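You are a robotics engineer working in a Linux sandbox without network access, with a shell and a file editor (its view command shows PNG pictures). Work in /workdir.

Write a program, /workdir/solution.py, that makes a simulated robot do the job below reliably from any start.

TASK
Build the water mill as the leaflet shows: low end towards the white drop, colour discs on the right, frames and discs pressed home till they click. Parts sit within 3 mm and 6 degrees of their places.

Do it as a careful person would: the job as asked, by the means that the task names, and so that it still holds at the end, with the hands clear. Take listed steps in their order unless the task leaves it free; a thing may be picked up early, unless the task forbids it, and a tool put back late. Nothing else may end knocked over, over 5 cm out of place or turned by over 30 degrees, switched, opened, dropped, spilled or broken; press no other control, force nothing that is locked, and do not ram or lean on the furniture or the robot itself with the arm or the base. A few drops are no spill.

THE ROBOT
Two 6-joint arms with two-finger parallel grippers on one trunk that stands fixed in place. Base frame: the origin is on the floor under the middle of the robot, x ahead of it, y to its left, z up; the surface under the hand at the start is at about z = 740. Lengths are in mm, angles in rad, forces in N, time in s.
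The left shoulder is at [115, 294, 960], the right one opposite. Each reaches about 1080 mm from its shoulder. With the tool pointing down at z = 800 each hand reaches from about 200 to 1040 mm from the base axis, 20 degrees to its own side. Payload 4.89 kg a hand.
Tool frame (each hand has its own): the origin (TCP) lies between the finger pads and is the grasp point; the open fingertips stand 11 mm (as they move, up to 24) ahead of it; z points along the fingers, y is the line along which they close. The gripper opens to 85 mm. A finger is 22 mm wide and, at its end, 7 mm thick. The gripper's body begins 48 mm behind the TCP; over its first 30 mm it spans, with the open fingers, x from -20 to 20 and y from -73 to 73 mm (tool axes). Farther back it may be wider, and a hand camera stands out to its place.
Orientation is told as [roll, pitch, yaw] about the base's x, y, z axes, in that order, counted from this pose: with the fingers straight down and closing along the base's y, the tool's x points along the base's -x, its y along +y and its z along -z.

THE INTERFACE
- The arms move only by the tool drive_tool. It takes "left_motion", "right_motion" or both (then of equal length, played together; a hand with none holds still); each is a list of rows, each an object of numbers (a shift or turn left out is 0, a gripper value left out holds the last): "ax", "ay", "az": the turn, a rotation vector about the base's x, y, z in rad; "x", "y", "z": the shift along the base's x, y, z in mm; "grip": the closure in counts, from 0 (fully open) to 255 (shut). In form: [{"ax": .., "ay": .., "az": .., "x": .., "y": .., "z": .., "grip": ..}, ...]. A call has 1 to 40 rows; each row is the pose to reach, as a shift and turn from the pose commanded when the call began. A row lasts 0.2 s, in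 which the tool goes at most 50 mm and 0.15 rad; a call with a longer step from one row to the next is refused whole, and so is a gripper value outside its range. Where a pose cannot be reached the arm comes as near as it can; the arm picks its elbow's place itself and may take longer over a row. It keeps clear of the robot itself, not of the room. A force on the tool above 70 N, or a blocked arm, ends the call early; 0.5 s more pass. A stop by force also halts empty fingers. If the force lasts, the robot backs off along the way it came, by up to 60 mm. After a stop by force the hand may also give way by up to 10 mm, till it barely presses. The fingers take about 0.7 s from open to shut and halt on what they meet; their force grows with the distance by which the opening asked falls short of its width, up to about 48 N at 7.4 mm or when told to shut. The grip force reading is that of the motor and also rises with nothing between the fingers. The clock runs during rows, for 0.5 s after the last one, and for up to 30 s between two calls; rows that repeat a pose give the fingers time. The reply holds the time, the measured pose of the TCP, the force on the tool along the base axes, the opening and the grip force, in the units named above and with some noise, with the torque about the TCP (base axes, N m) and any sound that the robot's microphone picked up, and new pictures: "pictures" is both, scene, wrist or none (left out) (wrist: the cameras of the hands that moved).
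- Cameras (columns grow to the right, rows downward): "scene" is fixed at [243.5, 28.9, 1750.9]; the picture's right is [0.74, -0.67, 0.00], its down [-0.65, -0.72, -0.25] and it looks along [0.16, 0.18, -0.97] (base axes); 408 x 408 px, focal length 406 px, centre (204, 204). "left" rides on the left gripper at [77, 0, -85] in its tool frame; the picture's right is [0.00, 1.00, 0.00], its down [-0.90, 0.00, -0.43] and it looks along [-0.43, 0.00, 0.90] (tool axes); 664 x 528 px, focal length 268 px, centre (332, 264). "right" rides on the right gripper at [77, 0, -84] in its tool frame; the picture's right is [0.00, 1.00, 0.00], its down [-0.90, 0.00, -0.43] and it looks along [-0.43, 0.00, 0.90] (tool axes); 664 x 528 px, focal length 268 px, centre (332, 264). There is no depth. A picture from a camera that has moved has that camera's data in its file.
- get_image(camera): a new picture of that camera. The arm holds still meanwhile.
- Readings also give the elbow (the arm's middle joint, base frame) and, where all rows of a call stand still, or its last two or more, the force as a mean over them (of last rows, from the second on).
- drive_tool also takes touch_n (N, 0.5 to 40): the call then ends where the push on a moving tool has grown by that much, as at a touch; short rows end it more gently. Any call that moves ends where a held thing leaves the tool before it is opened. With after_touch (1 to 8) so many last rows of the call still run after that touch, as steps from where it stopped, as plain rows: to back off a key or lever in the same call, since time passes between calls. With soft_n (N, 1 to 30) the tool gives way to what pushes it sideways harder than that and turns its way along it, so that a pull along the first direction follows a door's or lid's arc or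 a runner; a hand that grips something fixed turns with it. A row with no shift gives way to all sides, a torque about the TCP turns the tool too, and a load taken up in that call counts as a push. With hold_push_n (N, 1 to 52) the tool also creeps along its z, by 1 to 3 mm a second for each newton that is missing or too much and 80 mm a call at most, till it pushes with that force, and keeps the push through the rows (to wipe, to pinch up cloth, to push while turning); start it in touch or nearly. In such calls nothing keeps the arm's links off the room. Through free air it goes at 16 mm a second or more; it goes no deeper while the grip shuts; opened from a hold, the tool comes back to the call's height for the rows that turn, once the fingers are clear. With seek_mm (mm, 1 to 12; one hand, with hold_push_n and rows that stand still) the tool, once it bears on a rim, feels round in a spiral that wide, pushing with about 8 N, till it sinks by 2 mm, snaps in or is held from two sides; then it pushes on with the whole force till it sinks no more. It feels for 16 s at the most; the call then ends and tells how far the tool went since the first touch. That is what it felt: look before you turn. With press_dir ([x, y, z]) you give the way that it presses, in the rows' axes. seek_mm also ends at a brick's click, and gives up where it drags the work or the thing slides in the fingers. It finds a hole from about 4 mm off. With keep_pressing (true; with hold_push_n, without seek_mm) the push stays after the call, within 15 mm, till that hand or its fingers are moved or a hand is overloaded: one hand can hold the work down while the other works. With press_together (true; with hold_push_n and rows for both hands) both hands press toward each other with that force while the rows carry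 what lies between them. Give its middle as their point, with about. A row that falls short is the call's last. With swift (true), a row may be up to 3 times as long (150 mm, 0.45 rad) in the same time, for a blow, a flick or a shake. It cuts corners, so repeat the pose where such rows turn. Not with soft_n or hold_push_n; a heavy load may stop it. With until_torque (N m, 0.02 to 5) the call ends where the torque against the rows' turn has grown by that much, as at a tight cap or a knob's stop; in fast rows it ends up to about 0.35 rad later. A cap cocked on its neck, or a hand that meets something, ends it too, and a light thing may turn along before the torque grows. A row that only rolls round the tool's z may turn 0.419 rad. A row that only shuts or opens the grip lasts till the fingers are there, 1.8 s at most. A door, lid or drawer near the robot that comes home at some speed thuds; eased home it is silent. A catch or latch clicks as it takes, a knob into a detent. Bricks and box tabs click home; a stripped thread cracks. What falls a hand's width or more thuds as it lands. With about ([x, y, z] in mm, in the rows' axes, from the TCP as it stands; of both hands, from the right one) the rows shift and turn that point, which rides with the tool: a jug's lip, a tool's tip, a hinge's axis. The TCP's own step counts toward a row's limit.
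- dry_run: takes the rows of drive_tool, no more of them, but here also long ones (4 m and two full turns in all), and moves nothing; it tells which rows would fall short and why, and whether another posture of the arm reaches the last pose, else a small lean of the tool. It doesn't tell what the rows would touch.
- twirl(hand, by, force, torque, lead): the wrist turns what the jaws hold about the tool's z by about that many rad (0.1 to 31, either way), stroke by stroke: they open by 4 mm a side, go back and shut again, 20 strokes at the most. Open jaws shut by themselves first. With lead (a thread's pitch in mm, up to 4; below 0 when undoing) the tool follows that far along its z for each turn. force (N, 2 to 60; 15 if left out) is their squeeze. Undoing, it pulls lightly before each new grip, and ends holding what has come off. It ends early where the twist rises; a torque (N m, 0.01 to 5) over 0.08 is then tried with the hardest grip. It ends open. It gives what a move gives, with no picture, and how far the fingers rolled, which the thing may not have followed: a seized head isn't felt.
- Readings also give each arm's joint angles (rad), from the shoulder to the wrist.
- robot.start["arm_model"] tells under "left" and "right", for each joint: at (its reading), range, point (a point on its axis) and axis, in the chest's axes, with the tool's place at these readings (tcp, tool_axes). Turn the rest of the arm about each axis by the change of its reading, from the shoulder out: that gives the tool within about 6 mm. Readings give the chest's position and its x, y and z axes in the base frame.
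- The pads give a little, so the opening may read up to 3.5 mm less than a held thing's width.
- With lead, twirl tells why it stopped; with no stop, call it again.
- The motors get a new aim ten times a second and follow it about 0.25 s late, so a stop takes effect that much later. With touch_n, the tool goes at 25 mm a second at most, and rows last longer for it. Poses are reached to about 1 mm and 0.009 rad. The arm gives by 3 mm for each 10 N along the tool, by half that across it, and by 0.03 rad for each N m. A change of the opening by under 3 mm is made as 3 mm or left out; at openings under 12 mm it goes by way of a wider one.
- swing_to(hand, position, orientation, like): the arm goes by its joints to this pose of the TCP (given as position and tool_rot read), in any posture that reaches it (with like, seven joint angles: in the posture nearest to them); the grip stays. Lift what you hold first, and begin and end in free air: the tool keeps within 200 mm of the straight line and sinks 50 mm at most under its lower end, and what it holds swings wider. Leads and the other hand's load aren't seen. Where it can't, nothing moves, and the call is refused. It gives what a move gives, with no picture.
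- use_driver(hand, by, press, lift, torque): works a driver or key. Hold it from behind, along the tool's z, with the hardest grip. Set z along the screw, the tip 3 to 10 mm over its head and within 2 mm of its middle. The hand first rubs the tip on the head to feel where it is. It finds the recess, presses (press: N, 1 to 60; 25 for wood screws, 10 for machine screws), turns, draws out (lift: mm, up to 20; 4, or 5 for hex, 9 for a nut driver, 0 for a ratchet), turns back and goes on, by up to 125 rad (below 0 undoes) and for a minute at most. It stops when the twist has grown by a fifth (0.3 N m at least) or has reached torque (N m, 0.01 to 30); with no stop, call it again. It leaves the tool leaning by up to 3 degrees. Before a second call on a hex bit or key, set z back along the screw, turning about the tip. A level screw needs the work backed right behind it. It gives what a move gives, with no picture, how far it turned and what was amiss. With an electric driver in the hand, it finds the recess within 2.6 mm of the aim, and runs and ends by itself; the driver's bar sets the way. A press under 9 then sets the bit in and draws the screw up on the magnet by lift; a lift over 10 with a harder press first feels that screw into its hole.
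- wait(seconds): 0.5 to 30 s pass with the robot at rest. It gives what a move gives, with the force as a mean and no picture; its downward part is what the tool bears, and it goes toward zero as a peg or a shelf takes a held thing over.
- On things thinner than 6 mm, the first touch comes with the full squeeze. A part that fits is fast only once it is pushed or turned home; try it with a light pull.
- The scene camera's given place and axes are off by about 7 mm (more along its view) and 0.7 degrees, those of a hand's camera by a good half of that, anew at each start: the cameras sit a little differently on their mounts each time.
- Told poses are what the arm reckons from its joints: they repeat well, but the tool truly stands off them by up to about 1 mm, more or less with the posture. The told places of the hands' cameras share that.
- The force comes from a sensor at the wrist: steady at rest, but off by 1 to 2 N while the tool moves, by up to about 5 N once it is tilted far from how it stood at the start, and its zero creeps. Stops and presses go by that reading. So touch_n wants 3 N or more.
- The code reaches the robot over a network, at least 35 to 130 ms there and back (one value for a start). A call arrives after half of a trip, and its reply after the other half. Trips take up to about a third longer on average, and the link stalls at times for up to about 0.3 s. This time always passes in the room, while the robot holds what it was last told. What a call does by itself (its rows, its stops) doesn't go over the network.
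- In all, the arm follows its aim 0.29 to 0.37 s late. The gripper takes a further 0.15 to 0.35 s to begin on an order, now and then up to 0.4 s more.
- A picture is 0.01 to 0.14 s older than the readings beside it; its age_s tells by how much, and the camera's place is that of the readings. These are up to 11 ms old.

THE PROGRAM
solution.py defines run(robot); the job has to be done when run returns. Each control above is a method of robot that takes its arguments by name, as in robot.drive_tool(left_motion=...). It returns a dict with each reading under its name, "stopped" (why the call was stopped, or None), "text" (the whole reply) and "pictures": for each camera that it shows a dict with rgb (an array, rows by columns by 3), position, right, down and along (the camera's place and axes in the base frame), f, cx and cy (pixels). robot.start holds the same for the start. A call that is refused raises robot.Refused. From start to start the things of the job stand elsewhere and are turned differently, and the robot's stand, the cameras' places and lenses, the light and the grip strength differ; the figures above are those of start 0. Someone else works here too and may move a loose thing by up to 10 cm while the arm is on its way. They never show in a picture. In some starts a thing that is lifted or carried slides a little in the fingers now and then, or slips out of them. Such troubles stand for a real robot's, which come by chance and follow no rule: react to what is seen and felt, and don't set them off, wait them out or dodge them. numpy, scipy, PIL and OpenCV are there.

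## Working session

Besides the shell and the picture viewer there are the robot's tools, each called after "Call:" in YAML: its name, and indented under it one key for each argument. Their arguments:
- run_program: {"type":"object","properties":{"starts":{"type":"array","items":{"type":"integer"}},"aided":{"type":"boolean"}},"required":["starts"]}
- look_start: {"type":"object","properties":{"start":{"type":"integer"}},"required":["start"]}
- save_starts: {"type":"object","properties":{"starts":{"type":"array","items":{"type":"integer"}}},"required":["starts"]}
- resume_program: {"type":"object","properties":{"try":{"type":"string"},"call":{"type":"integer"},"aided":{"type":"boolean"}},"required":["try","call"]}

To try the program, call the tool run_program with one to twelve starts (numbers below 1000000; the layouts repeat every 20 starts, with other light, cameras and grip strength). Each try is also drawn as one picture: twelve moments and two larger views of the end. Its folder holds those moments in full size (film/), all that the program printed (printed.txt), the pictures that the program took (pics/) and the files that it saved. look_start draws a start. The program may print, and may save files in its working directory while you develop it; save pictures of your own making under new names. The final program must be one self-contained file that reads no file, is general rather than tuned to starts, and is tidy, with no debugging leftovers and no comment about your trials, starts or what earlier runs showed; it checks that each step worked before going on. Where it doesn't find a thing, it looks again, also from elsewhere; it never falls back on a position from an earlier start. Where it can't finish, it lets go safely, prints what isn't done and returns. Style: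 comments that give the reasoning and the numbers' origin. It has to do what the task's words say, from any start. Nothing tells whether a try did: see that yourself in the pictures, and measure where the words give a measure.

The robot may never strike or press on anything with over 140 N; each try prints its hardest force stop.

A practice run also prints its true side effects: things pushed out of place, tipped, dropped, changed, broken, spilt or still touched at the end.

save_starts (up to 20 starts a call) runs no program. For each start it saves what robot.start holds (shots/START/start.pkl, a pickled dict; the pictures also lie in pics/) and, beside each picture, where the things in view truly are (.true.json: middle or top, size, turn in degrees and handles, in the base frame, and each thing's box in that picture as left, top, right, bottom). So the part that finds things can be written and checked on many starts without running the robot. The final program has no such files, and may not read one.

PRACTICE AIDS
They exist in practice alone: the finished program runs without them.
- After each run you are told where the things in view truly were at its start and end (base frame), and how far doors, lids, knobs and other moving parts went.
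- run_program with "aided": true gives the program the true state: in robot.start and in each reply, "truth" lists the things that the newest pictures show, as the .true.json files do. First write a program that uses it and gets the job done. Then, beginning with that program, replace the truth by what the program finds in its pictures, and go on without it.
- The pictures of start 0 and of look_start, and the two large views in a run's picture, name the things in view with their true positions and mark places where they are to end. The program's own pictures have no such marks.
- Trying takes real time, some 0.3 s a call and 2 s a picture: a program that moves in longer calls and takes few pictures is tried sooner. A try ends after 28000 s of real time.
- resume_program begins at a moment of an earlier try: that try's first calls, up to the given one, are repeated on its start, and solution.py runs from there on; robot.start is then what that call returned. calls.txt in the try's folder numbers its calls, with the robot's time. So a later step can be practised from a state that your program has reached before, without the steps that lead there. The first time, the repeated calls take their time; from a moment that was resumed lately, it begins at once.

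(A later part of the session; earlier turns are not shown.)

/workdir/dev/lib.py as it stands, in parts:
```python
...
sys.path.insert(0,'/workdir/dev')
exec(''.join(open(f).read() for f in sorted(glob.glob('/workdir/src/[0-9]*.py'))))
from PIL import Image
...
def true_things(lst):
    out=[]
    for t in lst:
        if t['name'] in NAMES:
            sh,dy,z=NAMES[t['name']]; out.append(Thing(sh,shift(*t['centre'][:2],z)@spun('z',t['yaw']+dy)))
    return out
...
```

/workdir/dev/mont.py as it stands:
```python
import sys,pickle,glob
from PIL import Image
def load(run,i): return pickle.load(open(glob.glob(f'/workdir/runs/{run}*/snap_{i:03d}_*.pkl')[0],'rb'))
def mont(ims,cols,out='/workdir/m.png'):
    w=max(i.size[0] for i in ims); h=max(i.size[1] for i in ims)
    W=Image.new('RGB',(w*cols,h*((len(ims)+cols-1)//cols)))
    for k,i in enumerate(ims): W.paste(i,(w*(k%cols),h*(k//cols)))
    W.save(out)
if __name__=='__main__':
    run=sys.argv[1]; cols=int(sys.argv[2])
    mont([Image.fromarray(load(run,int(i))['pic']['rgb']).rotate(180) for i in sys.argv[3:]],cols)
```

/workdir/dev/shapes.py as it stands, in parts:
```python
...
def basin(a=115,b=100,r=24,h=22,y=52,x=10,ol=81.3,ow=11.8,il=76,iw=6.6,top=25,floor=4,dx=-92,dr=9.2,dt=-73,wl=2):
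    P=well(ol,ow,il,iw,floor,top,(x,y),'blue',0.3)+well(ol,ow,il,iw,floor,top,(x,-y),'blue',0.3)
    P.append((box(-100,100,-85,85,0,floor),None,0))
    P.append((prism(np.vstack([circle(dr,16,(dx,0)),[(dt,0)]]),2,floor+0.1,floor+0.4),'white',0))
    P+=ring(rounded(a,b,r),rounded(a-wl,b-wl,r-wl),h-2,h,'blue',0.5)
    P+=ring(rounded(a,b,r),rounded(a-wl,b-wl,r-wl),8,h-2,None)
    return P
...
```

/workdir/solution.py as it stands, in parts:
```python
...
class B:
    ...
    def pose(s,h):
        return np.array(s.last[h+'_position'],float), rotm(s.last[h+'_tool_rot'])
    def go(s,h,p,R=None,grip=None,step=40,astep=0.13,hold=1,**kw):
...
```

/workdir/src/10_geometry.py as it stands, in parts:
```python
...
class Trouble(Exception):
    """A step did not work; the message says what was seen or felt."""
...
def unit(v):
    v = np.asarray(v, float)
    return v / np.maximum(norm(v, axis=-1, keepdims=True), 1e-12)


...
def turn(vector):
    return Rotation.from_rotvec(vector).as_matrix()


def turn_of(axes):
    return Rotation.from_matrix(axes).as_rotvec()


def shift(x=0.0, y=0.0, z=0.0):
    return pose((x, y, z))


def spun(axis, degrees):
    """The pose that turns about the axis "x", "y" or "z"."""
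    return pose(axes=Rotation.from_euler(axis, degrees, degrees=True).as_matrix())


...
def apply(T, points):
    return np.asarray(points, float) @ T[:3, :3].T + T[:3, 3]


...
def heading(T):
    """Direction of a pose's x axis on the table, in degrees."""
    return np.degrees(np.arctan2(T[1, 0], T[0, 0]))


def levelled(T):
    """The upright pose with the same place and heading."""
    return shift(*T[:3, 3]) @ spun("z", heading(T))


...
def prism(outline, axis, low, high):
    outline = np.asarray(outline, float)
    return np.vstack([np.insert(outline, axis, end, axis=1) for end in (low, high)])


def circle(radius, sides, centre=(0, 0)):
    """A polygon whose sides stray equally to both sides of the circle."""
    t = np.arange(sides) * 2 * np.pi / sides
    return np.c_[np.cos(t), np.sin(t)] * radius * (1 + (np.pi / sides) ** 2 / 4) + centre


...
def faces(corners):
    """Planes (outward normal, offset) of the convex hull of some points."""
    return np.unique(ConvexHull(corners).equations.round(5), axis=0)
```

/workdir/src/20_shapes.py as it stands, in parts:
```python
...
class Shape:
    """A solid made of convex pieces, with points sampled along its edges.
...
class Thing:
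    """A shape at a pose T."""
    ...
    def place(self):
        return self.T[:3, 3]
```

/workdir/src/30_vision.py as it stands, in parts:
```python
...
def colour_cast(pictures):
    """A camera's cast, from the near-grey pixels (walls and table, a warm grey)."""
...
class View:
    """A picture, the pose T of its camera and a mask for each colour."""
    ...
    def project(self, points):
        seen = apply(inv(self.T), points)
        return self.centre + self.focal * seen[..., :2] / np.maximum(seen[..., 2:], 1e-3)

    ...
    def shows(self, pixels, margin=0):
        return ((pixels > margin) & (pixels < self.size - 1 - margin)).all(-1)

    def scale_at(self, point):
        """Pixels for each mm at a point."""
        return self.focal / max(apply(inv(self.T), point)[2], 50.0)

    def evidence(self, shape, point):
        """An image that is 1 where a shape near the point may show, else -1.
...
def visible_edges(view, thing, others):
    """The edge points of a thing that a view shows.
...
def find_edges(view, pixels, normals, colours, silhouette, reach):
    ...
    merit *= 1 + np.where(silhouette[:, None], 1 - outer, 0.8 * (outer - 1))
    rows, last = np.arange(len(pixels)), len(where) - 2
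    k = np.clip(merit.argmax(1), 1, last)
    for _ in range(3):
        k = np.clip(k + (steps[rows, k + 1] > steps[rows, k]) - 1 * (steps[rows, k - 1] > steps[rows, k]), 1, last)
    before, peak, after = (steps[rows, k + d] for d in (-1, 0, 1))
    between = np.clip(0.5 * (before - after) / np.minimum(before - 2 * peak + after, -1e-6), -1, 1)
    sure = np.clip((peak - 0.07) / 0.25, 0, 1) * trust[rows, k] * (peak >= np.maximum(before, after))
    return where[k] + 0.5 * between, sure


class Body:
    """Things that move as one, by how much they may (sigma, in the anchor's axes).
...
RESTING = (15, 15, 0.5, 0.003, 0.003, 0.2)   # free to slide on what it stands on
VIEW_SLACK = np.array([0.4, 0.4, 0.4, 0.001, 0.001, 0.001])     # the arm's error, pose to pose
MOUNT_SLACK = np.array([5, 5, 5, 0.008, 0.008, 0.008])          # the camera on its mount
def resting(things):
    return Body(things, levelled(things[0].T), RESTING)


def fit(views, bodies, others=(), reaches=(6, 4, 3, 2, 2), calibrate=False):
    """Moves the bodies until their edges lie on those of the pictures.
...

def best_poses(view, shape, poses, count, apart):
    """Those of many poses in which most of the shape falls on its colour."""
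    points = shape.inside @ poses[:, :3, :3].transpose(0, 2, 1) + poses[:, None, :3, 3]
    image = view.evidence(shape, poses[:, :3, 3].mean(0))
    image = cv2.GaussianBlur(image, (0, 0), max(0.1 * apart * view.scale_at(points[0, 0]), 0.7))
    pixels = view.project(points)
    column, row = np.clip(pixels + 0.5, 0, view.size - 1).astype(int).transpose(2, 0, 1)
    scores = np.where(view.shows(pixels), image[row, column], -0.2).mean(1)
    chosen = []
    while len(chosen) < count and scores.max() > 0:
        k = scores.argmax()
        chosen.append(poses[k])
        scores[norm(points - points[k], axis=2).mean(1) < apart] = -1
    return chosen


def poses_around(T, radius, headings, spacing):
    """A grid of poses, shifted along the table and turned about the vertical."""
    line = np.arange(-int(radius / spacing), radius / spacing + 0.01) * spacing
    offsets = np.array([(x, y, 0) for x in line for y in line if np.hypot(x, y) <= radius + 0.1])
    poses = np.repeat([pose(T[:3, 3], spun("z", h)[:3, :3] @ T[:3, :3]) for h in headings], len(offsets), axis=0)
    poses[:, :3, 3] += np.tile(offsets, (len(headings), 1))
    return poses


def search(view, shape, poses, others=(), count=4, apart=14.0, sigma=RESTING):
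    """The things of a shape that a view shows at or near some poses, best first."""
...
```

```bash
cd /workdir/src && cat > 40_arms.py <<'E'
# ---------------------------------------------------------------------- arms

DOWN = pose(axes=np.diag([-1.0, 1.0, -1.0]))    # the tool at roll = pitch = yaw = 0
# The hand camera in the tool's axes, from the robot's description.
CAMERA = pose((77, 0, -85), np.array([[0, 1, 0], [-0.9018, 0, -0.4321], [-0.4321, 0, 0.9018]]).T)
FULL_OPENING = 85.0
ROLL_RANGE = 2.98       # of the last joint, which stops at 3.05


def tip_ahead(opening):
    """How far the fingertips stand ahead of the TCP: they swing on 55.5 mm links."""
    return -31 + np.sqrt(55.5 ** 2 - (opening / 2 - 6.5) ** 2)


def leaning(lean, towards, spin=0.0):
    """A tool that points down, leaning by some degrees towards a heading.

    With no spin its camera is on the lower side and it closes level.
    """
    return spun("z", towards) @ spun("y", -lean) @ spun("z", spin) @ DOWN


def posture(side, T):
    """Joint angles and balls (x, y, z, radius) of an arm for a tool pose, or None.

    The link lengths are those of robot.start["arm_model"]; the elbow is up.
    `side` is -1 for the left arm and 1 for the right.
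    """
    base, z = np.array([60, -420 * side, 960.0]), T[:3, 2]
    wrist = T[:3, 3] - 241.8 * z
    x, y = (wrist - base)[:2]
    if np.hypot(x, y) < 200:
        return None
    yaw = np.arctan2(y, x) - side * np.arcsin(134 / np.hypot(x, y))
    ahead = np.array([np.cos(yaw), np.sin(yaw), 0])
    left = np.array([-ahead[1], ahead[0], 0])
    inward, link = side * left, unit(np.cross(z, left))
    bend = wrist - 100 * link
    forearm_end = bend - 127 * inward
    x, y = (forearm_end - base) @ ahead, forearm_end[2] - base[2]
    cosine = (x * x + y * y - 425 ** 2 - 392 ** 2) / (2 * 425 * 392)
    # Stay off the stretched and the folded elbow, and off the straight wrist.
    if not -0.8 < cosine < 0.93 or abs(z @ left) > 0.93:
        return None
    q3 = np.arccos(cosine)
    q2 = np.arctan2(x, y) - np.arctan2(392 * np.sin(q3), 425 + 392 * cosine)
    q4 = np.pi / 2 + q2 + q3 - np.arctan2(link @ ahead, link[2])
    angles = np.array([side * yaw, q2, q3, (q4 + 1.3) % (2 * np.pi) - 1.3, np.arccos(z @ inward),
                       side * np.arctan2(link @ T[:3, 1], -link @ T[:3, 0])])
    elbow = base + 425 * (np.sin(q2) * ahead + np.cos(q2) * UP)
    links = [(base + 138 * inward, elbow + 138 * inward, 57, 7),
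             (elbow + 27 * inward, elbow + 147 * inward, 60, 3),
             (elbow + 7 * inward, forearm_end, 43, 9),
             (forearm_end - 20 * inward, bend, 44, 4),
             (bend, wrist + 10 * link, 44, 3),
             (wrist - 20 * z, wrist + 150 * z, 42, 5)]
    balls = [np.insert(np.linspace(a, b, count), 3, radius, axis=1) for a, b, radius, count in links]
    return angles, np.vstack(balls)


def gripper_balls(opening):
    """Balls that cover the gripper and its camera, in the tool's axes."""
    half, tip = opening / 2, tip_ahead(opening)
    balls = [(0, 0, -70, 30), (77, 0, -85, 20), (50, 0, -100, 18)]
    for s in (-1, 1):
        balls += [(x, s * (half + 3.5), tip - back, 4) for x in (-7.5, 7.5) for back in (4, 14)]
        balls += [(x, s * (half + 7), tip - 27, 8) for x in (-5, 5)]
        balls += [(0, s * (half + 13), tip - 43, 15), (0, s * (half / 2 + 33), -42, 17),
                  (0, s * (half / 6 + 47), -62, 20)]
    return np.array(balls)


class Hand:
    """What is known of one hand: measured pose T, commanded pose `aim`, its load."""

    def __init__(self, name, reply):
        self.name, self.side = name, -1 if name == "left" else 1
        self.cast, self.mount = colour_cast([reply["pictures"][name]]), np.eye(4)
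        self.load, self.hold, self.width = None, None, None
        self.read(reply)
        self.aim, self.samples = self.T, 1

    def read(self, reply):
        axes = Rotation.from_euler("xyz", reply[self.name + "_tool_rot"]).as_matrix()
        self.T = pose(reply[self.name + "_position"], axes) @ DOWN
        self.force = np.array(reply[self.name + "_ft_force"])
        self.opening = reply[self.name + "_opening"]
        if self.load:
            self.load.T = self.T @ self.hold

    def track(self, sent):
        """Keeps `aim` up to date; `sent` is None if the robot changed it by itself.

        Rows count from the commanded pose, which is not told. The measured pose
        scatters round it by up to 1 mm, so free readings are averaged in.
        """
        if sent is None:
            self.aim, self.samples = self.T, 1
            return
        self.aim = sent
        distance, angle = gap(self.T, sent)
        if distance < 2 and angle < 0.015 and norm(self.force) < 6:
            self.samples = min(self.samples + 1, 8)
            self.aim = blend(sent, self.T, 1 / self.samples)

    def carry(self, thing):
        """Notes how a thing sits in the fingers; None when it has been let go."""
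        self.load, self.hold = thing, thing and inv(self.T) @ thing.T

    def fingers(self):
        tip, half = tip_ahead(self.opening), self.opening / 2
        pads = [(box(-12, 12, s * (half - 1), s * (half + 12), tip - 60, tip + 1), None, 0) for s in (-1, 1)]
        return Thing(Shape("fingers", pads), self.T)

    def balls(self, T, opening=None, hold=None):
        """Joint angles and balls of arm, gripper and load at a pose, or None."""
        arm = posture(self.side, T)
        if arm is None or abs(arm[0][5]) > ROLL_RANGE:
            return None
        balls = gripper_balls(self.opening if opening is None else opening)
        if hold or self.load:
            shape, held_at = hold or (self.load.shape, self.hold)
            points = apply(held_at, shape.points[::len(shape.points) // 70])
            balls = np.vstack([balls, np.insert(points, 3, 1, axis=1)])
        return arm[0], np.vstack([arm[1], np.c_[apply(T, balls[:, :3]), balls[:, 3]]])


def blend(A, B, share):
    """The pose a share of the way from A to B."""
    axes = turn(share * turn_of(B[:3, :3] @ A[:3, :3].T)) @ A[:3, :3]
    return pose(A[:3, 3] + share * (B[:3, 3] - A[:3, 3]), axes)


def line(A, B, pace=40.0, swing=0.13):
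    """Rows straight from A to B, of at most `pace` mm and `swing` rad each."""
    distance, angle = gap(A, B)
    count = max(1, int(np.ceil(max(distance / pace, angle / swing))))
    return [blend(A, B, (k + 1) / count) for k in range(count)]


def sweep(A, B, extra_turns, pace):
    """Rows from A to B that tip the tool's z the short way and roll it either way."""
    across = np.cross(A[:3, 2], B[:3, 2])
    tilt = unit(across) * np.arctan2(norm(across), A[:3, 2] @ B[:3, 2])
    roll = turn_of((turn(tilt) @ A[:3, :3]).T @ B[:3, :3])[2]
    roll -= extra_turns * 2 * np.pi * np.sign(roll)
    count = max(1, int(np.ceil(max(gap(A, B)[0] / pace, np.hypot(norm(tilt), roll) / 0.14))))
    return [pose(A[:3, 3] + t * (B[:3, 3] - A[:3, 3]), turn(t * tilt) @ A[:3, :3] @ turn([0, 0, t * roll]))
            for t in np.arange(1, count + 1) / count]


class Obstacles:
    """Convex blocks and balls, to measure an arm's distance from."""

    def __init__(self, blocks, balls):
        self.planes, self.balls = np.vstack(blocks), balls
        self.starts = np.cumsum([0] + [len(block) for block in blocks[:-1]])

    def distance(self, balls):
        heights = balls[:, :3] @ self.planes[:, :3].T + self.planes[:, 3]
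        least = (np.maximum.reduceat(heights, self.starts, axis=1) - balls[:, 3:]).min()
        between = norm(balls[:, None, :3] - self.balls[:, :3], axis=2) - balls[:, 3:] - self.balls[:, 3]
        return min(least, between.min())


class Rig:
    """Moves the hands, keeping them clear of the room, the things and each other."""

    MARGIN = 12.0   # kept free on the way; the arms cut corners by a few mm

    def __init__(self, robot):
        self.robot = robot
        self.left, self.right = Hand("left", robot.start), Hand("right", robot.start)
        self.things, self.room = [], []

    def other(self, hand):
        return self.right if hand is self.left else self.left

    def obstacles(self, hand, ignore=()):
        blocks = list(self.room)
        for thing in self.things:
            if thing is not hand.load and thing not in ignore:
                blocks += [planes @ inv(thing.T) for planes in thing.shape.blocks]
        other = self.other(hand)
        arm = other.balls(other.T)
        return Obstacles(blocks, arm[1] if arm else np.array([[*other.T[:3, 3], 250.0]]))

    def clearance(self, hand, poses, obstacles, opening=None, hold=None, enough=-np.inf):
        """The least distance over some poses; -inf if the arm cannot follow them."""
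        least, last = np.inf, None
        for T in poses:
            arm = hand.balls(T, opening, hold)
            if arm is None or (last is not None and abs(arm[0][5] - last) > np.pi):
                return -np.inf
            least, last = min(least, obstacles.distance(arm[1])), arm[0][5]
            if least < enough:
                break
        return least

    def rows(self, hand, poses, grip=None):
        rows = []
        for T in poses:
            values = np.r_[T[:3, 3] - hand.aim[:3, 3], turn_of(T[:3, :3] @ hand.aim[:3, :3].T)]
            rows.append(dict(zip(("x", "y", "z", "ax", "ay", "az"), map(float, values))))
            if grip is not None:
                rows[-1]["grip"] = int(round(255 * (1 - np.clip(grip / FULL_OPENING, 0, 1))))
        return rows

    def drive(self, paths, grip=None, **options):
        """Plays poses for one or both hands ({hand: poses}); `grip` is an opening."""
        motions = {hand.name + "_motion": self.rows(hand, poses, grip) for hand, poses in paths.items()}
        try:
            reply = self.robot.drive_tool(**motions, **options)
        except self.robot.Refused as refusal:
            raise Trouble(f"a move was refused: {refusal}")
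        for hand in (self.left, self.right):
            hand.read(reply)
        for hand, poses in paths.items():
            own = reply["stopped"] or "hold_push_n" in options or gap(hand.T, poses[-1])[0] > 20
            hand.track(None if own else poses[-1])
        for hand in paths:
            if hand.load and grip is None and hand.opening < hand.width - 5:
                name = hand.load.shape.name
                hand.carry(None)
                raise Trouble(f"the {name} has left the fingers")
        return reply

    def follow(self, hand, poses, grip=None):
        """Plays a path through free air, and makes sure that the hand arrived."""
        for first in range(0, len(poses), 20):
            part = poses[first:first + 20]
            reply = self.drive({hand: part}, grip)
            if reply["stopped"] or gap(hand.T, part[-1])[0] > 6:
                hand.track(None)
                raise Trouble(f"the {hand.name} hand fell short: {reply['stopped'] or 'out of reach'}")

    def slide(self, hand, goal, pace=20.0):
        """Goes straight to a pose close by."""
        self.follow(hand, line(hand.aim, goal, pace) + [goal])

    def feel(self, hand, goal, force, pace=5.0):
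        """Goes straight towards a pose until it touches with a force; tells if it did."""
        poses = line(hand.aim, goal, max(pace, gap(hand.aim, goal)[0] / 38))
        return bool(self.drive({hand: poses}, touch_n=force)["stopped"])

    def grip(self, hand, opening):
        self.drive({hand: [hand.aim] * 2}, opening)

    def reachable(self, hand, poses):
        """Asks the robot, which also knows where it would meet itself."""
        some = poses[::-1][::len(poses) // 30 + 1][::-1]
        try:
            text = self.robot.dry_run(**{hand.name + "_motion": self.rows(hand, some)})["text"]
        except self.robot.Refused:
            return False
        return "short" not in text

    def routes(self, hand, goal, opening=None):
        """Clear paths to a pose, the lower and shorter ones first."""
        start, obstacles = hand.aim, self.obstacles(hand)
        opening = max(hand.opening, opening or 0)
        ends = [self.clearance(hand, [T], obstacles, opening) for T in (start, goal)]
        if ends[1] < 0:
            return
        pace = 35.0 if hand.load else 48.0
        middle = (start[:3, 3] + goal[:3, 3]) / 2
        # Without a straight way, go by a place further in front of the robot.
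        for via, rise in itertools.product((None, middle - [90, 0, 0], np.array([480, -120 * hand.side, 0])),
                                           (None, 0, 25, 50, 80, 120, 170, 230)):
            if rise is None and via is not None:
                continue
            top = max(start[2, 3], goal[2, 3]) + (rise or 0)
            A, B = (T if rise is None else shift(z=top - T[2, 3]) @ T for T in (start, goal))
            up = line(start, A, pace) + [A] if A[2, 3] > start[2, 3] + 1 else []
            down = [B] + line(B, goal, pace) if B[2, 3] > goal[2, 3] + 1 else []
            for extra_turns in (0, 1):
                across = sweep(A, B, extra_turns, pace)
                if via is not None:
                    across = detour(A, across, np.r_[via[:2], top], pace)
                legs = [(up, min(ends[0], self.MARGIN)), (across, min(*ends, self.MARGIN)),
                        (down, min(ends[1], self.MARGIN))]
                if all(self.clearance(hand, leg[:1] + leg, obstacles, opening, enough=least - 1) >= least - 1
                       for leg, least in legs):
                    yield up + across + down + [goal]

    def travel(self, hand, goal, opening=None):
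        """Goes to a pose by a clear path; tells whether there was one."""
        for path in itertools.islice(self.routes(hand, goal, opening), 4):
            if self.reachable(hand, path):
                self.follow(hand, path, opening)
                return True
        return False

    def look(self, hand):
        picture = self.robot.get_image(camera=hand.name)["pictures"][hand.name]
        view = View(picture, hand.cast, hand.mount)
        view.hiders = [self.left.fingers(), self.right.fingers()]
        return view

    def look_at(self, hand, point, sights):
        """A view of a point from the first sight (heading, elevation, distance) in reach."""
        obstacles = self.obstacles(hand)
        for (towards, elevation, distance), roll in itertools.product(sights, (0, 35, -35)):
            # The point goes 12 degrees off the picture's middle, away from the fingers.
            sight = spun("z", towards) @ spun("y", 90 + elevation) @ spun("z", roll + 90)
            camera = shift(*point) @ sight @ shift(z=-distance) @ spun("x", -12)
            T = camera @ inv(CAMERA)
            if self.clearance(hand, [T], obstacles) > self.MARGIN and self.travel(hand, T):
                return self.look(hand)
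        return None


def detour(start, poses, via, pace):
    """The turns of a path, played along two straight legs through a place."""
    corners = np.array([start[:3, 3], via, poses[-1][:3, 3]])
    lengths = np.r_[0, np.cumsum(norm(np.diff(corners, axis=0), axis=1))]
    poses, count = [start] + poses, max(len(poses), int(np.ceil(lengths[-1] / pace)))
    path = []
    for t in np.arange(1, count + 1) / count:
        k = min(int(t * (len(poses) - 1)), len(poses) - 2)
        axes = blend(poses[k], poses[k + 1], t * (len(poses) - 1) - k)[:3, :3]
        path.append(pose([np.interp(t * lengths[-1], lengths, c) for c in corners.T], axes))
    return path


E
cd /workdir; cat > dev/t2.py <<'E'
from lib import *
for st in range(0,20,3):
    d=pickle.load(open(f'shots/{st}/start.pkl','rb'))
    for n in('left','right'):
        h=Hand(n,d); q=posture(h.side,h.T)[0]; print((q-np.delete(d[n+'_joint angles'],2)).round(3),end=' ')
    print()
print(d.keys()); print(d['arm_model']['left'])
for towards,el in((0,60),(90,50)):
    sight = spun("z", towards) @ spun("y", 90 + el) @ spun("z", 90)
    cam=sight@shift(z=-300)@spun('x',-12); T=cam@inv(CAMERA); print(T.round(2), apply(inv(cam),[0,0,0]))
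print(leaning(35,90).round(2), (spun('x',35)@spun('z',90)@DOWN).round(2))
t=time.time(); [h.balls(h.T) for i in range(100)]; print(time.time()-t)
E
python3 dev/t2.py; cat runs/005_start0/calls.txt | head -20 | cut -c1-200; grep -l dry_run runs/*/solution.py
```

```text
[0.    0.    0.001 0.002 0.001 0.   ] [-0.     0.001 -0.001  0.001 -0.001 -0.001] 
[-0.     0.001  0.001  0.001 -0.002  0.001] [ 0.    -0.002  0.001  0.003 -0.001  0.   ] 
[-0.     0.     0.001  0.002 -0.    -0.   ] [ 0.001  0.001  0.001  0.    -0.     0.001] 
[ 0.001  0.001 -0.001  0.001 -0.    -0.001] [ 0.     0.    -0.     0.001 -0.     0.   ] 
[ 0.001  0.    -0.001  0.    -0.001  0.001] [ 0.    -0.002  0.003  0.004 -0.001 -0.002] 
[ 0.001  0.    -0.002 -0.002  0.001 -0.001] [ 0.    -0.     0.001  0.001 -0.     0.   ] 
[ 0.001 -0.     0.001  0.001 -0.     0.001] [ 0.001  0.001  0.001  0.002 -0.     0.001] 
dict_keys(['stopped', 'text', 't', 'left_position', 'left_tool_rot', 'left_ft_force', 'left_wrist_torque', 'left_opening', 'left_grip_force', 'left_joint angles', 'left_elbow', 'right_position', 'right_tool_rot', 'right_ft_force', 'right_wrist_torque', 'right_opening', 'right_grip_force', 'right_joint angles', 'right_elbow', 'chest position', 'chest axes', 'pictures', 'arm_model'])
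{'at': [-0.42586, -0.35325, 0.0, 2.17311, 1.81951, 1.5708, -0.42586], 'range': [[-2.96706, 2.96706], [-1.65806, 1.95477], [0.0, 0.0], [0.03491, 2.86234], [-1.15192, 4.76475], [-2.96706, 2.96706], [-3.05433, 3.05433]], 'point': [[60.0, 420.0, 0.0], [117.0, 294.3, 0.0], [117.0, 294.3, 0.0], [-71.0, 352.9, 398.8], [275.0, 509.8, 302.1], [327.4, 394.1, 302.1], [418.5, 435.4, 202.1]], 'axis': [[0.0, 0.0, -1.0], [-0.413, 0.9107, 0.0], [0.0, 0.0, 0.0], [-0.413, 0.9107, 0.0], [0.413, -0.9107, 0.0], [0.9107, 0.413, -0.0003], [0.0003, 0.0001, 1.0]], 'slides': [False, False, False, False, False, False, False], 'tcp': [418.4, 435.4, 60.1], 'tool_axes': [[-1.0, 0.0, 0.0003], [0.0, 1.0, -0.0001], [-0.0003, -0.0001, -1.0]]}
[[ -0.96  -0.     0.28 -52.13]
 [ -0.     1.    -0.     0.  ]
 [ -0.28  -0.    -0.96 200.  ]
 [  0.     0.     0.     1.  ]] [ 5.15704648e-30 -6.23735072e+01  2.93444280e+02]
[[  0.    -1.     0.    -0.  ]
 [ -0.9    0.     0.44 -86.07]
 [ -0.44  -0.    -0.9  187.91]
 [  0.     0.     0.     1.  ]] [ 4.55821494e-30 -6.23735072e+01  2.93444280e+02]
[[-0.   -1.    0.    0.  ]
 [-0.82  0.    0.57  0.  ]
 [-0.57  0.   -0.82  0.  ]
 [ 0.    0.    0.    1.  ]] [[-0.   -1.    0.    0.  ]
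 [-0.82  0.    0.57  0.  ]
 [-0.57  0.   -0.82  0.  ]
 [ 0.    0.    0.    1.  ]]
0.03271055221557617
1 2.1 s drive_tool
2 3.9 s drive_tool
3 6.1 s drive_tool
4 7.2 s drive_tool
5 8.4 s drive_tool
6 9.6 s drive_tool
7 10.8 s drive_tool
8 11.9 s drive_tool
9 13.1 s drive_tool
10 14.2 s drive_tool
11 15.4 s drive_tool
12 16.6 s drive_tool
13 17.7 s drive_tool
14 18.9 s drive_tool
15 20.1 s drive_tool
16 21.2 s drive_tool
17 22.4 s drive_tool
18 23.6 s drive_tool
19 24.8 s drive_tool
20 25.9 s drive_tool
```

```bash
cd /workdir/src && python3 - <<'E'
import re
s=open('40_arms.py').read()
s=s.replace('''        least, last = np.inf, None
        for T in poses:
            arm = hand.balls(T, opening, hold)
            if arm is None or (last is not None and abs(arm[0][5] - last) > np.pi):
                return -np.inf
            least, last = min(least, obstacles.distance(arm[1])), arm[0][5]
''','''        least = np.inf
        for T in poses:
            balls = hand.balls(T, opening, hold)
            least = -np.inf if balls is None else min(least, obstacles.distance(balls))
''')
s=s.replace('''        return arm[0], np.vstack([arm[1], np.c_[apply(T, balls[:, :3]), balls[:, 3]]])''','''        return np.vstack([arm[1], np.c_[apply(T, balls[:, :3]), balls[:, 3]]])''')
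s=s.replace('"""Joint angles and balls of arm, gripper and load at a pose, or None."""','"""The balls of arm, gripper and load at a pose; None if it is out of reach."""')
s=s.replace('''        arm = other.balls(other.T)
        return Obstacles(blocks, arm[1] if arm else np.array([[*other.T[:3, 3], 250.0]]))''','''        balls = other.balls(other.T)
        return Obstacles(blocks, np.array([[*other.T[:3, 3], 250.0]]) if balls is None else balls)''')
s=s.replace("leg[:1] + leg,","leg,")
open('40_arms.py','w').write(s)
s=open('30_vision.py').read()
s=s.replace('''    return where[k] + 0.5 * between, sure
''','''    if reach > 4:   # far off, only a change of colour can be told from its neighbours
        sure *= 1 - outer[rows, k]
    return where[k] + 0.5 * between, sure
''')
open('30_vision.py','w').write(s)
E
cat > 50_bench.py <<'E'
# ----------------------------------------------------------------- the bench

def block(x0=-3000, x1=3000, y0=-3000, y1=3000, z0=0, z1=3000):
    return faces(box(x0, x1, y0, y1, z0, z1))


class Bench(Rig):
    """Finds the things on the table and keeps track of them."""

    def __init__(self, robot):
        super().__init__(robot)
        self.basin, self.mill = None, []
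        self.frame_tray = self.wheel_tray = None
        # The left wall is not nearer than the arm reaches out at the start.
        balls = self.left.balls(self.left.T)
        self.wall = (balls[:, 1] + balls[:, 3]).max() if balls is not None else 0.0

    def loose(self, shape):
        return [t for t in self.things if t.shape is shape and t not in self.mill]

    def furnish(self):
        """Sets the room's blocks from the places of the basin and the trays.

        The table stands along a wall on the left, with a kitchen counter and
        its oven on the right and the leaflet leaning on the wall behind. Each
        block is drawn at the nearest that these come to the trays. Until a tray
        is found, a high block covers where it and its parts may be.
        """
        x, y = self.basin.place[:2]
        self.room = [block(z1=TABLE)]
        if self.frame_tray:
            left = self.frame_tray.place
        else:
            left = (x - 60, y + 250)
            self.room.append(block(x0=x - 230, y0=y + 150, z1=TABLE + 190))
        if self.wheel_tray:
            right = self.wheel_tray.place
        else:
            right = (x - 75, y - 250)
            self.room.append(block(x0=x - 230, y1=y - 120, z1=TABLE + 90))
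        self.room += [block(y0=max(self.wall + 5, left[1] + 145)),
                      block(x0=right[0] - 200, y1=right[1] - 160, z1=912),
                      block(x0=right[0] - 50, y1=right[1] - 245, z1=1200)]
        for rear, middle in ((x + 145, y), (left[0] + 180, left[1]), (right[0] + 180, right[1])):
            slope = [(rear, TABLE), (rear + 190, 1005), (rear + 190, 3000), (3000, 3000), (3000, TABLE)]
            self.room.append(faces(prism(slope, 1, middle - 140, middle + 140)))

    def park(self, hand):
        """Takes a hand out of the other's way, to beside the trunk."""
        for x, y, z in ((290, 380, 1120), (330, 300, 1150), (350, 220, 1200), (400, 150, 1250)):
            T = shift(x, -y * hand.side, z) @ DOWN
            if gap(hand.T, T)[0] < 10 or self.travel(hand, T):
                return
        raise Trouble(f"the {hand.name} hand has no way back")

    # ---- the first look round

    def spot_basin(self, views):
        """Roughly where the basin is: the largest patch of its blue on the table."""
        poses = poses_around(shift(600, 200, TABLE), 420, range(0, 180, 15), 20)
        for view in views:
            for T in best_poses(view, BASIN, poses, 1, 30, least=0.35):
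                return Thing(BASIN, T)
        return None

    def place_basin(self, view):
        """Fits the basin in a view from above, its -x end at the white drop."""
        poses = poses_around(levelled(self.basin.T), 130, range(0, 180, 5), 10)
        found = search(view, BASIN, poses, count=1, sigma=(15, 15, 5, 0.01, 0.01, 0.2))
        if not found:
            return False
        ways = [found[0][1].T @ spun("z", half_turn) for half_turn in (0, 180)]
        drop = np.insert(circle(4, 8, (DROP_X, 0)), 2, SLOT_FLOOR, axis=1)
        white = [view.share("white", apply(T, drop)) for T in ways]
        self.basin.T = ways[int(np.argmax(white))]
        self.basin.T[2, 3] = TABLE
        return max(white) > min(white) + 0.4

    def survey(self):
        """Finds the basin, the trays and the parts, and the left camera's true mount."""
        pictures = self.robot.start["pictures"]
        self.basin = self.spot_basin([View(pictures[name], colour_cast([pictures[name]]))
                                      for name in ("scene", "right", "left")])
        if not self.basin:
            raise Trouble("the basin is not to be seen")
        self.things, self.mill = [self.basin], [self.basin]
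        self.furnish()
        self.park(self.right)
        hand, views = self.left, []
        for towards in (0, 45, 90):
            view = self.look_at(hand, self.basin.place, [(towards, 68, 340), (towards, 55, 340)])
            if view and self.place_basin(view):
                views.append(view)
                break
        else:
            raise Trouble("the basin's white drop is not to be seen")
        self.basin.T = levelled(self.basin.T)
        self.furnish()
        # The trays flank the basin. Seen from four sides, it also shows how the camera sits.
        middle = self.basin.place + [0, 0, 20]
        for aside, sights in ((-170, [(-35, 60, 430), (-15, 55, 430), (0, 50, 430)]),
                              (0, [(45, 50, 250), (30, 55, 270), (60, 60, 270)]),
                              (170, [(90, 55, 420), (75, 55, 420), (60, 55, 420)])):
            views.append(self.look_at(hand, middle + [0, aside, 0], sights))
        over_wheels, over_frames = views[1], views[3]
        views = [view for view in views if view]
        body = Body([self.basin], self.basin.T, (15, 15, 1, 0.002, 0.002, 0.1))
        hand.mount = fit(views, [body], reaches=(14, 10, 8, 6, 4, 3, 2, 2), calibrate=True)
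        if body.support < 0.4 or not (over_wheels and over_frames):
            raise Trouble("the basin does not show clearly")
        for view in views:
            view.mount, view.T = hand.mount, view.told @ hand.mount
        self.frame_tray = self.find_tray(over_frames, 265)
        self.wheel_tray = self.find_tray(over_wheels, -265)
        self.furnish()
        for view, tray, shapes in ((over_frames, self.frame_tray, (FRAME, FRAME, BRIDGE, DISC, DISC)),
                                   (over_wheels, self.wheel_tray, (HOPPER, WHEEL, WHEEL, STRAINER))):
            for shape in shapes:
                thing = self.find(view, shape, tray.place, 210)
                if thing:
                    self.things.append(thing)

    def find_tray(self, view, aside):
        guess = shift(self.basin.place[0], self.basin.place[1] + aside, TABLE)
        found = search(view, TRAY, poses_around(guess, 120, range(-12, 13, 3), 8), self.things, count=3)
        if not found:
            raise Trouble("a tray is not to be seen")
        self.things.append(found[0][1])
        return found[0][1]

    def find(self, view, shape, near, radius, instead_of=None):
        """A thing of a shape, standing as it was laid out, that is not yet known."""
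        height, headings = LAID_OUT[shape]
        known = [t for t in self.things if t is not instead_of]
        poses = poses_around(shift(near[0], near[1], height), radius, headings, 8 if radius > 60 else 5)
        for twin in (t for t in known if t.shape is shape):
            poses = poses[norm(poses[:, :3, 3] - twin.place, axis=1) > 35]
        found = search(view, shape, poses, known, count=5)
        return found[0][1] if found and found[0][0] > 0.45 else None


# The height of each part's origin where it is laid out (in the rack, on the
# chocks, in the socket or on the tray), and the headings that look different.
LAID_OUT = {FRAME: (TABLE + 9, range(0, 360, 6)), WHEEL: (TABLE + 47, range(0, 360, 12)),
            DISC: (TRAY_FLOOR, [0]), BRIDGE: (TRAY_FLOOR, range(0, 360, 12)),
            HOPPER: (TABLE + 8, range(0, 180, 12)), STRAINER: (TRAY_FLOOR, range(0, 180, 12))}


E
python3 - <<'E'
s=open('/workdir/src/30_vision.py').read()
s=s.replace('''def best_poses(view, shape, poses, count, apart):''','''def best_poses(view, shape, poses, count, apart, least=0.0):''').replace("scores.max() > 0:","scores.max() > least:")
s=s.replace('''    def scale_at(self, point):''','''    def read(self, image, points, beyond):
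        """An image's values at some points; `beyond` for those out of view."""
        pixels = self.project(points)
        index = np.clip(pixels + 0.5, 0, self.size - 1).astype(int)
        return np.where(self.shows(pixels), image[index[..., 1], index[..., 0]], beyond)

    def share(self, colour, points):
        return self.read(self.masks[colour], points, 0.0).mean()

    def scale_at(self, point):''')
s=s.replace('''    pixels = view.project(points)
    column, row = np.clip(pixels + 0.5, 0, view.size - 1).astype(int).transpose(2, 0, 1)
    scores = np.where(view.shows(pixels), image[row, column], -0.2).mean(1)
''','''    scores = view.read(image, points, -0.2).mean(1)
''')
s=s.replace('''    points = shape.inside @ poses[:, :3, :3].transpose(0, 2, 1) + poses[:, None, :3, 3]
    image = view.evidence(shape, poses[:, :3, 3].mean(0))
    image = cv2.GaussianBlur(image, (0, 0), max(0.1 * apart * view.scale_at(points[0, 0]), 0.7))
''','''    middle = poses[:, :3, 3].mean(0)
    image = cv2.GaussianBlur(view.evidence(shape, middle), (0, 0), max(0.1 * apart * view.scale_at(middle), 0.7))

    def placed(points):
        return points @ poses[:, :3, :3].transpose(0, 2, 1) + poses[:, None, :3, 3]

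    # A dozen points sort out the hopeless poses, which are nearly all.
    poses = poses[np.argsort(-view.read(image, placed(shape.inside[::8]), -0.2).mean(1))[:3000]]
    points = placed(shape.inside)
''')
open('/workdir/src/30_vision.py','w').write(s)
E
cd /workdir; cat > dev/t3.py <<'E'
from lib import *
class R: pass
for st in range(20):
    d=pickle.load(open(f'shots/{st}/start.pkl','rb')); r=R(); r.start=d; b=Bench(r)
    tr=[t for t in true_things(json.load(open(f'shots/{st}/pics/000_scene.true.json'))['things']) if t.shape is BASIN][0]
    t0=time.time(); out=[]
    for n in('scene','right','left'):
        t=b.spot_basin([View(d['pictures'][n],colour_cast([d['pictures'][n]]))]); out.append(t and ((t.place-tr.place)[:2].tolist(),round(heading(t.T)-heading(tr.T))))
    print(st,out,round(time.time()-t0,1),round(b.wall-tr.place[1]))
E
python3 dev/t3.py
```

```text
0 [([-11.0, -25.0], 91), ([9.0, -5.0], 1), ([9.0, -5.0], 1)] 0.5 424
1 [([8.0, -9.0], 190), ([8.0, -9.0], 175), ([8.0, -9.0], 265)] 0.5 431
2 [([-1.0, -25.0], 92), ([-1.0, -5.0], 2), ([-1.0, -25.0], 92)] 0.5 323
3 [([-16.0, -23.0], 92), ([4.0, -3.0], 2), ([4.0, -23.0], 2)] 0.5 285
4 [([-8.0, -35.0], 0), ([12.0, 5.0], 0), ([12.0, 5.0], 0)] 0.5 408
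5 [([2.0, -15.0], 0), ([2.0, 5.0], 0), ([2.0, 5.0], 0)] 0.5 393
6 [([10.0, -17.0], 5), ([-10.0, -37.0], 95), ([-10.0, -17.0], 5)] 0.5 355
7 [([-11.0, -6.0], 88), ([9.0, -6.0], -2), ([9.0, -6.0], -2)] 0.5 384
8 [([-10.0, -43.0], 87), ([-10.0, -3.0], -3), ([10.0, -3.0], -3)] 0.5 383
9 [([-6.0, -11.0], 1), ([14.0, 9.0], 1), ([14.0, -11.0], 1)] 0.5 421
10 [([16.0, 7.0], -2), ([-4.0, -33.0], 88), ([-4.0, -13.0], 88)] 0.5 435
11 [([24.0, -14.0], -1), ([4.0, -34.0], -1), None] 0.5 224
12 [([20.0, -27.0], 4), ([0.0, -27.0], 94), ([0.0, -7.0], 4)] 0.5 387
13 [([2.0, -18.0], 8), ([2.0, 2.0], -7), ([2.0, -18.0], -7)] 0.5 267
14 [([5.0, -17.0], 3), ([5.0, -17.0], 3), ([5.0, 23.0], 108)] 0.5 221
15 [([13.0, -21.0], 8), ([-7.0, -21.0], -7), None] 0.5 352
16 [([5.0, -5.0], -3), ([5.0, -5.0], -3), ([5.0, -5.0], -3)] 0.5 328
17 [([2.0, -35.0], 90), ([2.0, -15.0], 0), ([2.0, 5.0], 0)] 0.5 351
18 [([3.0, -25.0], 95), ([3.0, -25.0], 5), ([3.0, 15.0], 170)] 0.5 407
19 [([6.0, -6.0], 95), ([-14.0, 14.0], 170), ([-14.0, -6.0], 5)] 0.5 406
```

```bash
cd /workdir/src && cat >> 50_bench.py <<'E'
E
python3 - <<'E'
s=open('/workdir/src/50_bench.py').read()
s=s.replace('''        return found[0][1] if found and found[0][0] > 0.45 else None

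''','''        return found[0][1] if found and found[0][0] > 0.45 else None

    # ---- looking again

    def confirm(self, view, thing):
        """Fits a thing where it was last seen; tells whether it is still there."""
        before = thing.T
        body = resting([thing])
        fit([view], [body], self.things, (8, 6, 4, 3, 2, 2))
        if body.support > 0.45 and body.count > 20 and coverage(view, thing) > 0.5:
            return True
        thing.T = before
        return False

    def refind(self, view, thing):
        """Finds a loose thing again, also if someone has moved it."""
        if self.confirm(view, thing):
            return True
        found = self.find(view, thing.shape, thing.place, 140, instead_of=thing)
        if found:
            thing.T = found.T
        return bool(found)

    def measure(self, hand):
        """Fits the held part and the mill in one picture."""
        view, load = self.look(hand), hand.load
        others = [t for t in self.things if t is not load]
        held, mill = Body([load], hand.T, IN_HAND), resting(self.mill)
        fit([view], [held, mill], others, (8, 6, 4, 3, 2, 2))
        hand.carry(load)
        return held, mill

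''')
open('/workdir/src/50_bench.py','w').write(s)
s=open('/workdir/src/30_vision.py').read()
s=s.replace('''VIEW_SLACK =''','''IN_HAND = (6, 1, 6, 0.02, 0.15, 0.02)        # free to slide and turn between the pads
VIEW_SLACK =''')
s=s.replace('''def poses_around(''','''def coverage(view, thing):
    """How well a thing falls on its colour, from -1 to 1, over its points in view."""
    values = view.read(view.evidence(thing.shape, thing.place), apply(thing.T, thing.shape.inside), np.nan)
    return -1.0 if np.isnan(values).all() else np.nanmean(values)


def poses_around(''')
open('/workdir/src/30_vision.py','w').write(s)
E
cat > 60_job.py <<'E'
# ------------------------------------------------------------------- the job

class Grip:
    """The tool's pose T in a thing's axes, the opening to come with, and the width held."""

    def __init__(self, tip, axes, opening, width):
        self.T = shift(*tip) @ axes @ shift(z=-tip_ahead(width))
        self.opening, self.width = opening, width


def frame_grips():
    """By the horn in front of the upper notch, one finger in the notch.

    That is above the frame's centre of mass and leaves its foot in the camera's
    view. The lean keeps the wrist off the wall behind the rack.
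    """
    return [Grip((-0.85, 2, 151), leaning(lean, 90), 30.4, 26.4) for lean in (35, 42, 28)]


class Job(Bench):

    def in_mill(self, x, y, z):
        return levelled(self.basin.T) @ shift(x, y, z)

    def take(self, hand, thing, grips, rise=45):
        """Grasps a thing with the first grip that is clear, looking again just before."""
        for _ in range(5):
            obstacles = self.obstacles(hand, ignore=[thing])
            for grip in grips:
                at = thing.T @ grip.T
                over = shift(z=rise) @ at
                if self.clearance(hand, [at, over], obstacles, grip.opening) > 2 and self.travel(hand, over, grip.opening):
                    break
            else:
                raise Trouble(f"the {thing.shape.name} is out of reach")
            if not self.refind(self.look(hand), thing):
                raise Trouble(f"the {thing.shape.name} is not to be seen")
            at, planned = thing.T @ grip.T, at
            if gap(at, planned)[0] > 8 or gap(at, planned)[1] > 0.1:
                continue
            self.slide(hand, shift(z=rise - 10) @ at)
            if not self.feel(hand, at, 8):
                self.grip(hand, 0)
                if abs(hand.opening - grip.width) < 3:
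                    hand.width = hand.opening
                    hand.carry(thing)
                    return grip
                self.grip(hand, grip.opening)
            self.slide(hand, shift(z=rise) @ at)
        raise Trouble(f"the {thing.shape.name} could not be grasped")


E
cd /workdir; cat > dev/hooks.py <<'E'

# ======== development hooks
import pickle, base64, time, zlib
from PIL import Image
SHAPES={s.name:s for s in (BASIN,FRAME,WHEEL,DISC,BRIDGE,HOPPER,STRAINER,TRAY)}
def show(T): return f"{T[:3,3].round(1)} {Rotation.from_matrix(T[:3,:3]).as_euler('xyz',True).round(2)}"
class Spy:
    def __init__(s,robot,n=0): s.r=robot; s.start=robot.start; s.Refused=robot.Refused; s.n=n; s.pic=0; s.last=None
    def __getattr__(s,name):
        f=getattr(s.r,name)
        def call(**kw):
            r=f(**kw); s.n+=1
            if name=='dry_run':
                if VERBOSE>1 or 'short' in r['text']: print(f'#{s.n} dry',r['text'][:300])
            elif name=='get_image': print(f'#{s.n} look',kw['camera']); s.last=r
            else:
                s.last=r
                for h in('left','right'):
                    if h+'_motion' in kw or name=='wait' and h=='left':
                        o={k:v for k,v in kw.items() if 'motion' not in k}; m=kw.get(h+'_motion',[{}])
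                        print(f"#{s.n} t{r['t']} {h[0]} {len(m)}r{'' if 'grip' not in m[0] else ' g%d'%m[0]['grip']} {o or ''} p{r[h+'_position']} F{r[h+'_ft_force']} M{r[h+'_wrist_torque']} o{r[h+'_opening']}",(r['stopped'] or '')[:110],{k:v for k,v in r.items() if 'sound' in k or 'hear' in k} or '')
                if VERBOSE>2: print(r['text'])
            return r
        return call
def overlay(view,things,others=(),sc=2):
    im=cv2.resize((255*(view.image/255.)**0.8).astype('uint8'),None,fx=sc,fy=sc,interpolation=cv2.INTER_CUBIC)
    for t in things:
        P,n,c,s=visible_edges(view,t,[o for o in dict.fromkeys([*things,*others]) if o is not t]); uv=view.project(apply(t.T,P))
        for p,sl in zip(uv,s):
            q=np.round((p+0.5)*sc-0.5).astype(int); im[q[1]:q[1]+2,q[0]:q[0]+2]=(255,0,255) if sl else (0,255,255)
    return Image.fromarray(im[::-1,::-1].copy())
def freeze(o,memo):
    if isinstance(o,Shape): return ('@shape',o.name)
    if isinstance(o,Spy): return ('@robot',)
    if type(o).__name__ in ('Thing','Hand','Job','Grip'):
        if id(o) in memo: return ('@ref',id(o))
        memo.add(id(o)); return ('@obj',id(o),type(o).__name__,{k:freeze(v,memo) for k,v in o.__dict__.items()})
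    if isinstance(o,list): return [freeze(v,memo) for v in o]
    if isinstance(o,dict): return {k:freeze(v,memo) for k,v in o.items()}
    return o
def thaw(o,memo,robot):
    if isinstance(o,tuple) and o and isinstance(o[0],str) and o[0][0]=='@':
        if o[0]=='@shape': return SHAPES[o[1]]
        if o[0]=='@robot': return robot
        if o[0]=='@ref': return memo[o[1]]
        x=memo[o[1]]=object.__new__(globals()[o[2]]); x.__dict__.update({k:thaw(v,memo,robot) for k,v in o[3].items()}); return x
    if isinstance(o,list): return [thaw(v,memo,robot) for v in o]
    if isinstance(o,dict): return {k:thaw(v,memo,robot) for k,v in o.items()}
    return o
def checkpoint(job,name):
    pickle.dump((job.robot.n,freeze(job,set())),open(f'cp_{name}.pkl','wb')); print(f'== checkpoint {name} after call {job.robot.n}')
def begin(robot):
    global SPY,JOB
    np.set_printoptions(suppress=True,linewidth=200)
    if STATE:
        n,st=pickle.loads(zlib.decompress(base64.b64decode(STATE))); SPY=Spy(robot,n); JOB=thaw(st,{},SPY)
    else:
        SPY=Spy(robot); JOB=Job(SPY)
    return JOB
_fit,_search,_look=fit,search,Rig.look
QUIET=[0]
def search(view,shape,*a,**k):
    QUIET[0]+=1; r=_search(view,shape,*a,**k); QUIET[0]-=1
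    print('   search',shape.name,[(round(float(s),2),t.place.round().tolist(),round(heading(t.T))) for s,t in r[:3]]); return r
def fit(views,bodies,others=(),*a,**k):
    r=_fit(views,bodies,others,*a,**k)
    if not QUIET[0]:
        for b in bodies: print(f'   fit {b.things[0].shape.name} sup {b.support:.2f} n {b.count} dx {b.x[:3].round(2)} {np.degrees(b.x[3:]).round(2)} -> {show(b.things[0].T)}')
        if k.get('calibrate'): print('   mount',show(r))
        if DRAW: overlay(views[-1],[t for b in bodies for t in b.things],others).save(f'fit_{SPY.n:03d}.jpg',quality=88)
    return r
def look(self,hand):
    v=_look(self,hand)
    if DRAW: pickle.dump((SPY.last['pictures'][hand.name],hand.name,freeze(self,set()),SPY.last.get('truth')),open(f'view_{SPY.n:03d}.pkl','wb'))
    return v
Rig.look=look
E
cat > dev/build.py <<'E'
# python3 dev/build.py [exp.py] [checkpoint.pkl] [-v N]   (no arguments: the clean program)
import sys,glob,base64,zlib,pickle
a=sys.argv[1:]; v=1
if '-v' in a: i=a.index('-v'); v=int(a[i+1]); del a[i:i+2]
s=''.join(open(f).read() for f in sorted(glob.glob('/workdir/src/[0-9]*.py'))).rstrip()+'\n'
if a:
    st=None
    if len(a)>1:
        raw=open(glob.glob(a[1])[0],'rb').read(); st=base64.b64encode(zlib.compress(raw)).decode(); print('resume after call',pickle.loads(raw)[0])
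    s+=f'\nVERBOSE={v}\nDRAW={int(v>0)}\nSTATE={st!r}\n'+open('/workdir/dev/hooks.py').read()+open(a[0]).read()
compile(s,'solution.py','exec'); open('/workdir/solution.py','w').write(s)
E
cat > dev/x1.py <<'E'
def run(robot):
    j=begin(robot); h=j.left
    print(j.robot.dry_run(left_motion=[{'x':10.0},{'x':900.0}]))
    j.survey()
    for t in j.things: print(t.shape.name,show(t.T))
    checkpoint(j,'surveyed')
    f=min(j.loose(FRAME),key=lambda t:t.place[1])
    j.take(h,f,frame_grips())
    j.slide(h,shift(z=45)@h.aim,10)
    goal=lambda: j.in_mill(SLOT_X,SLOT_Y,SLOT_FLOOR)@inv(h.hold)
    print(j.travel(h,shift(z=22+20)@goal()))
    j.measure(h)
    j.slide(h,shift(z=22+4)@goal())
    j.measure(h)
    checkpoint(j,'over')
E
python3 dev/build.py dev/x1.py -v 2
```

```text
(no output)
```

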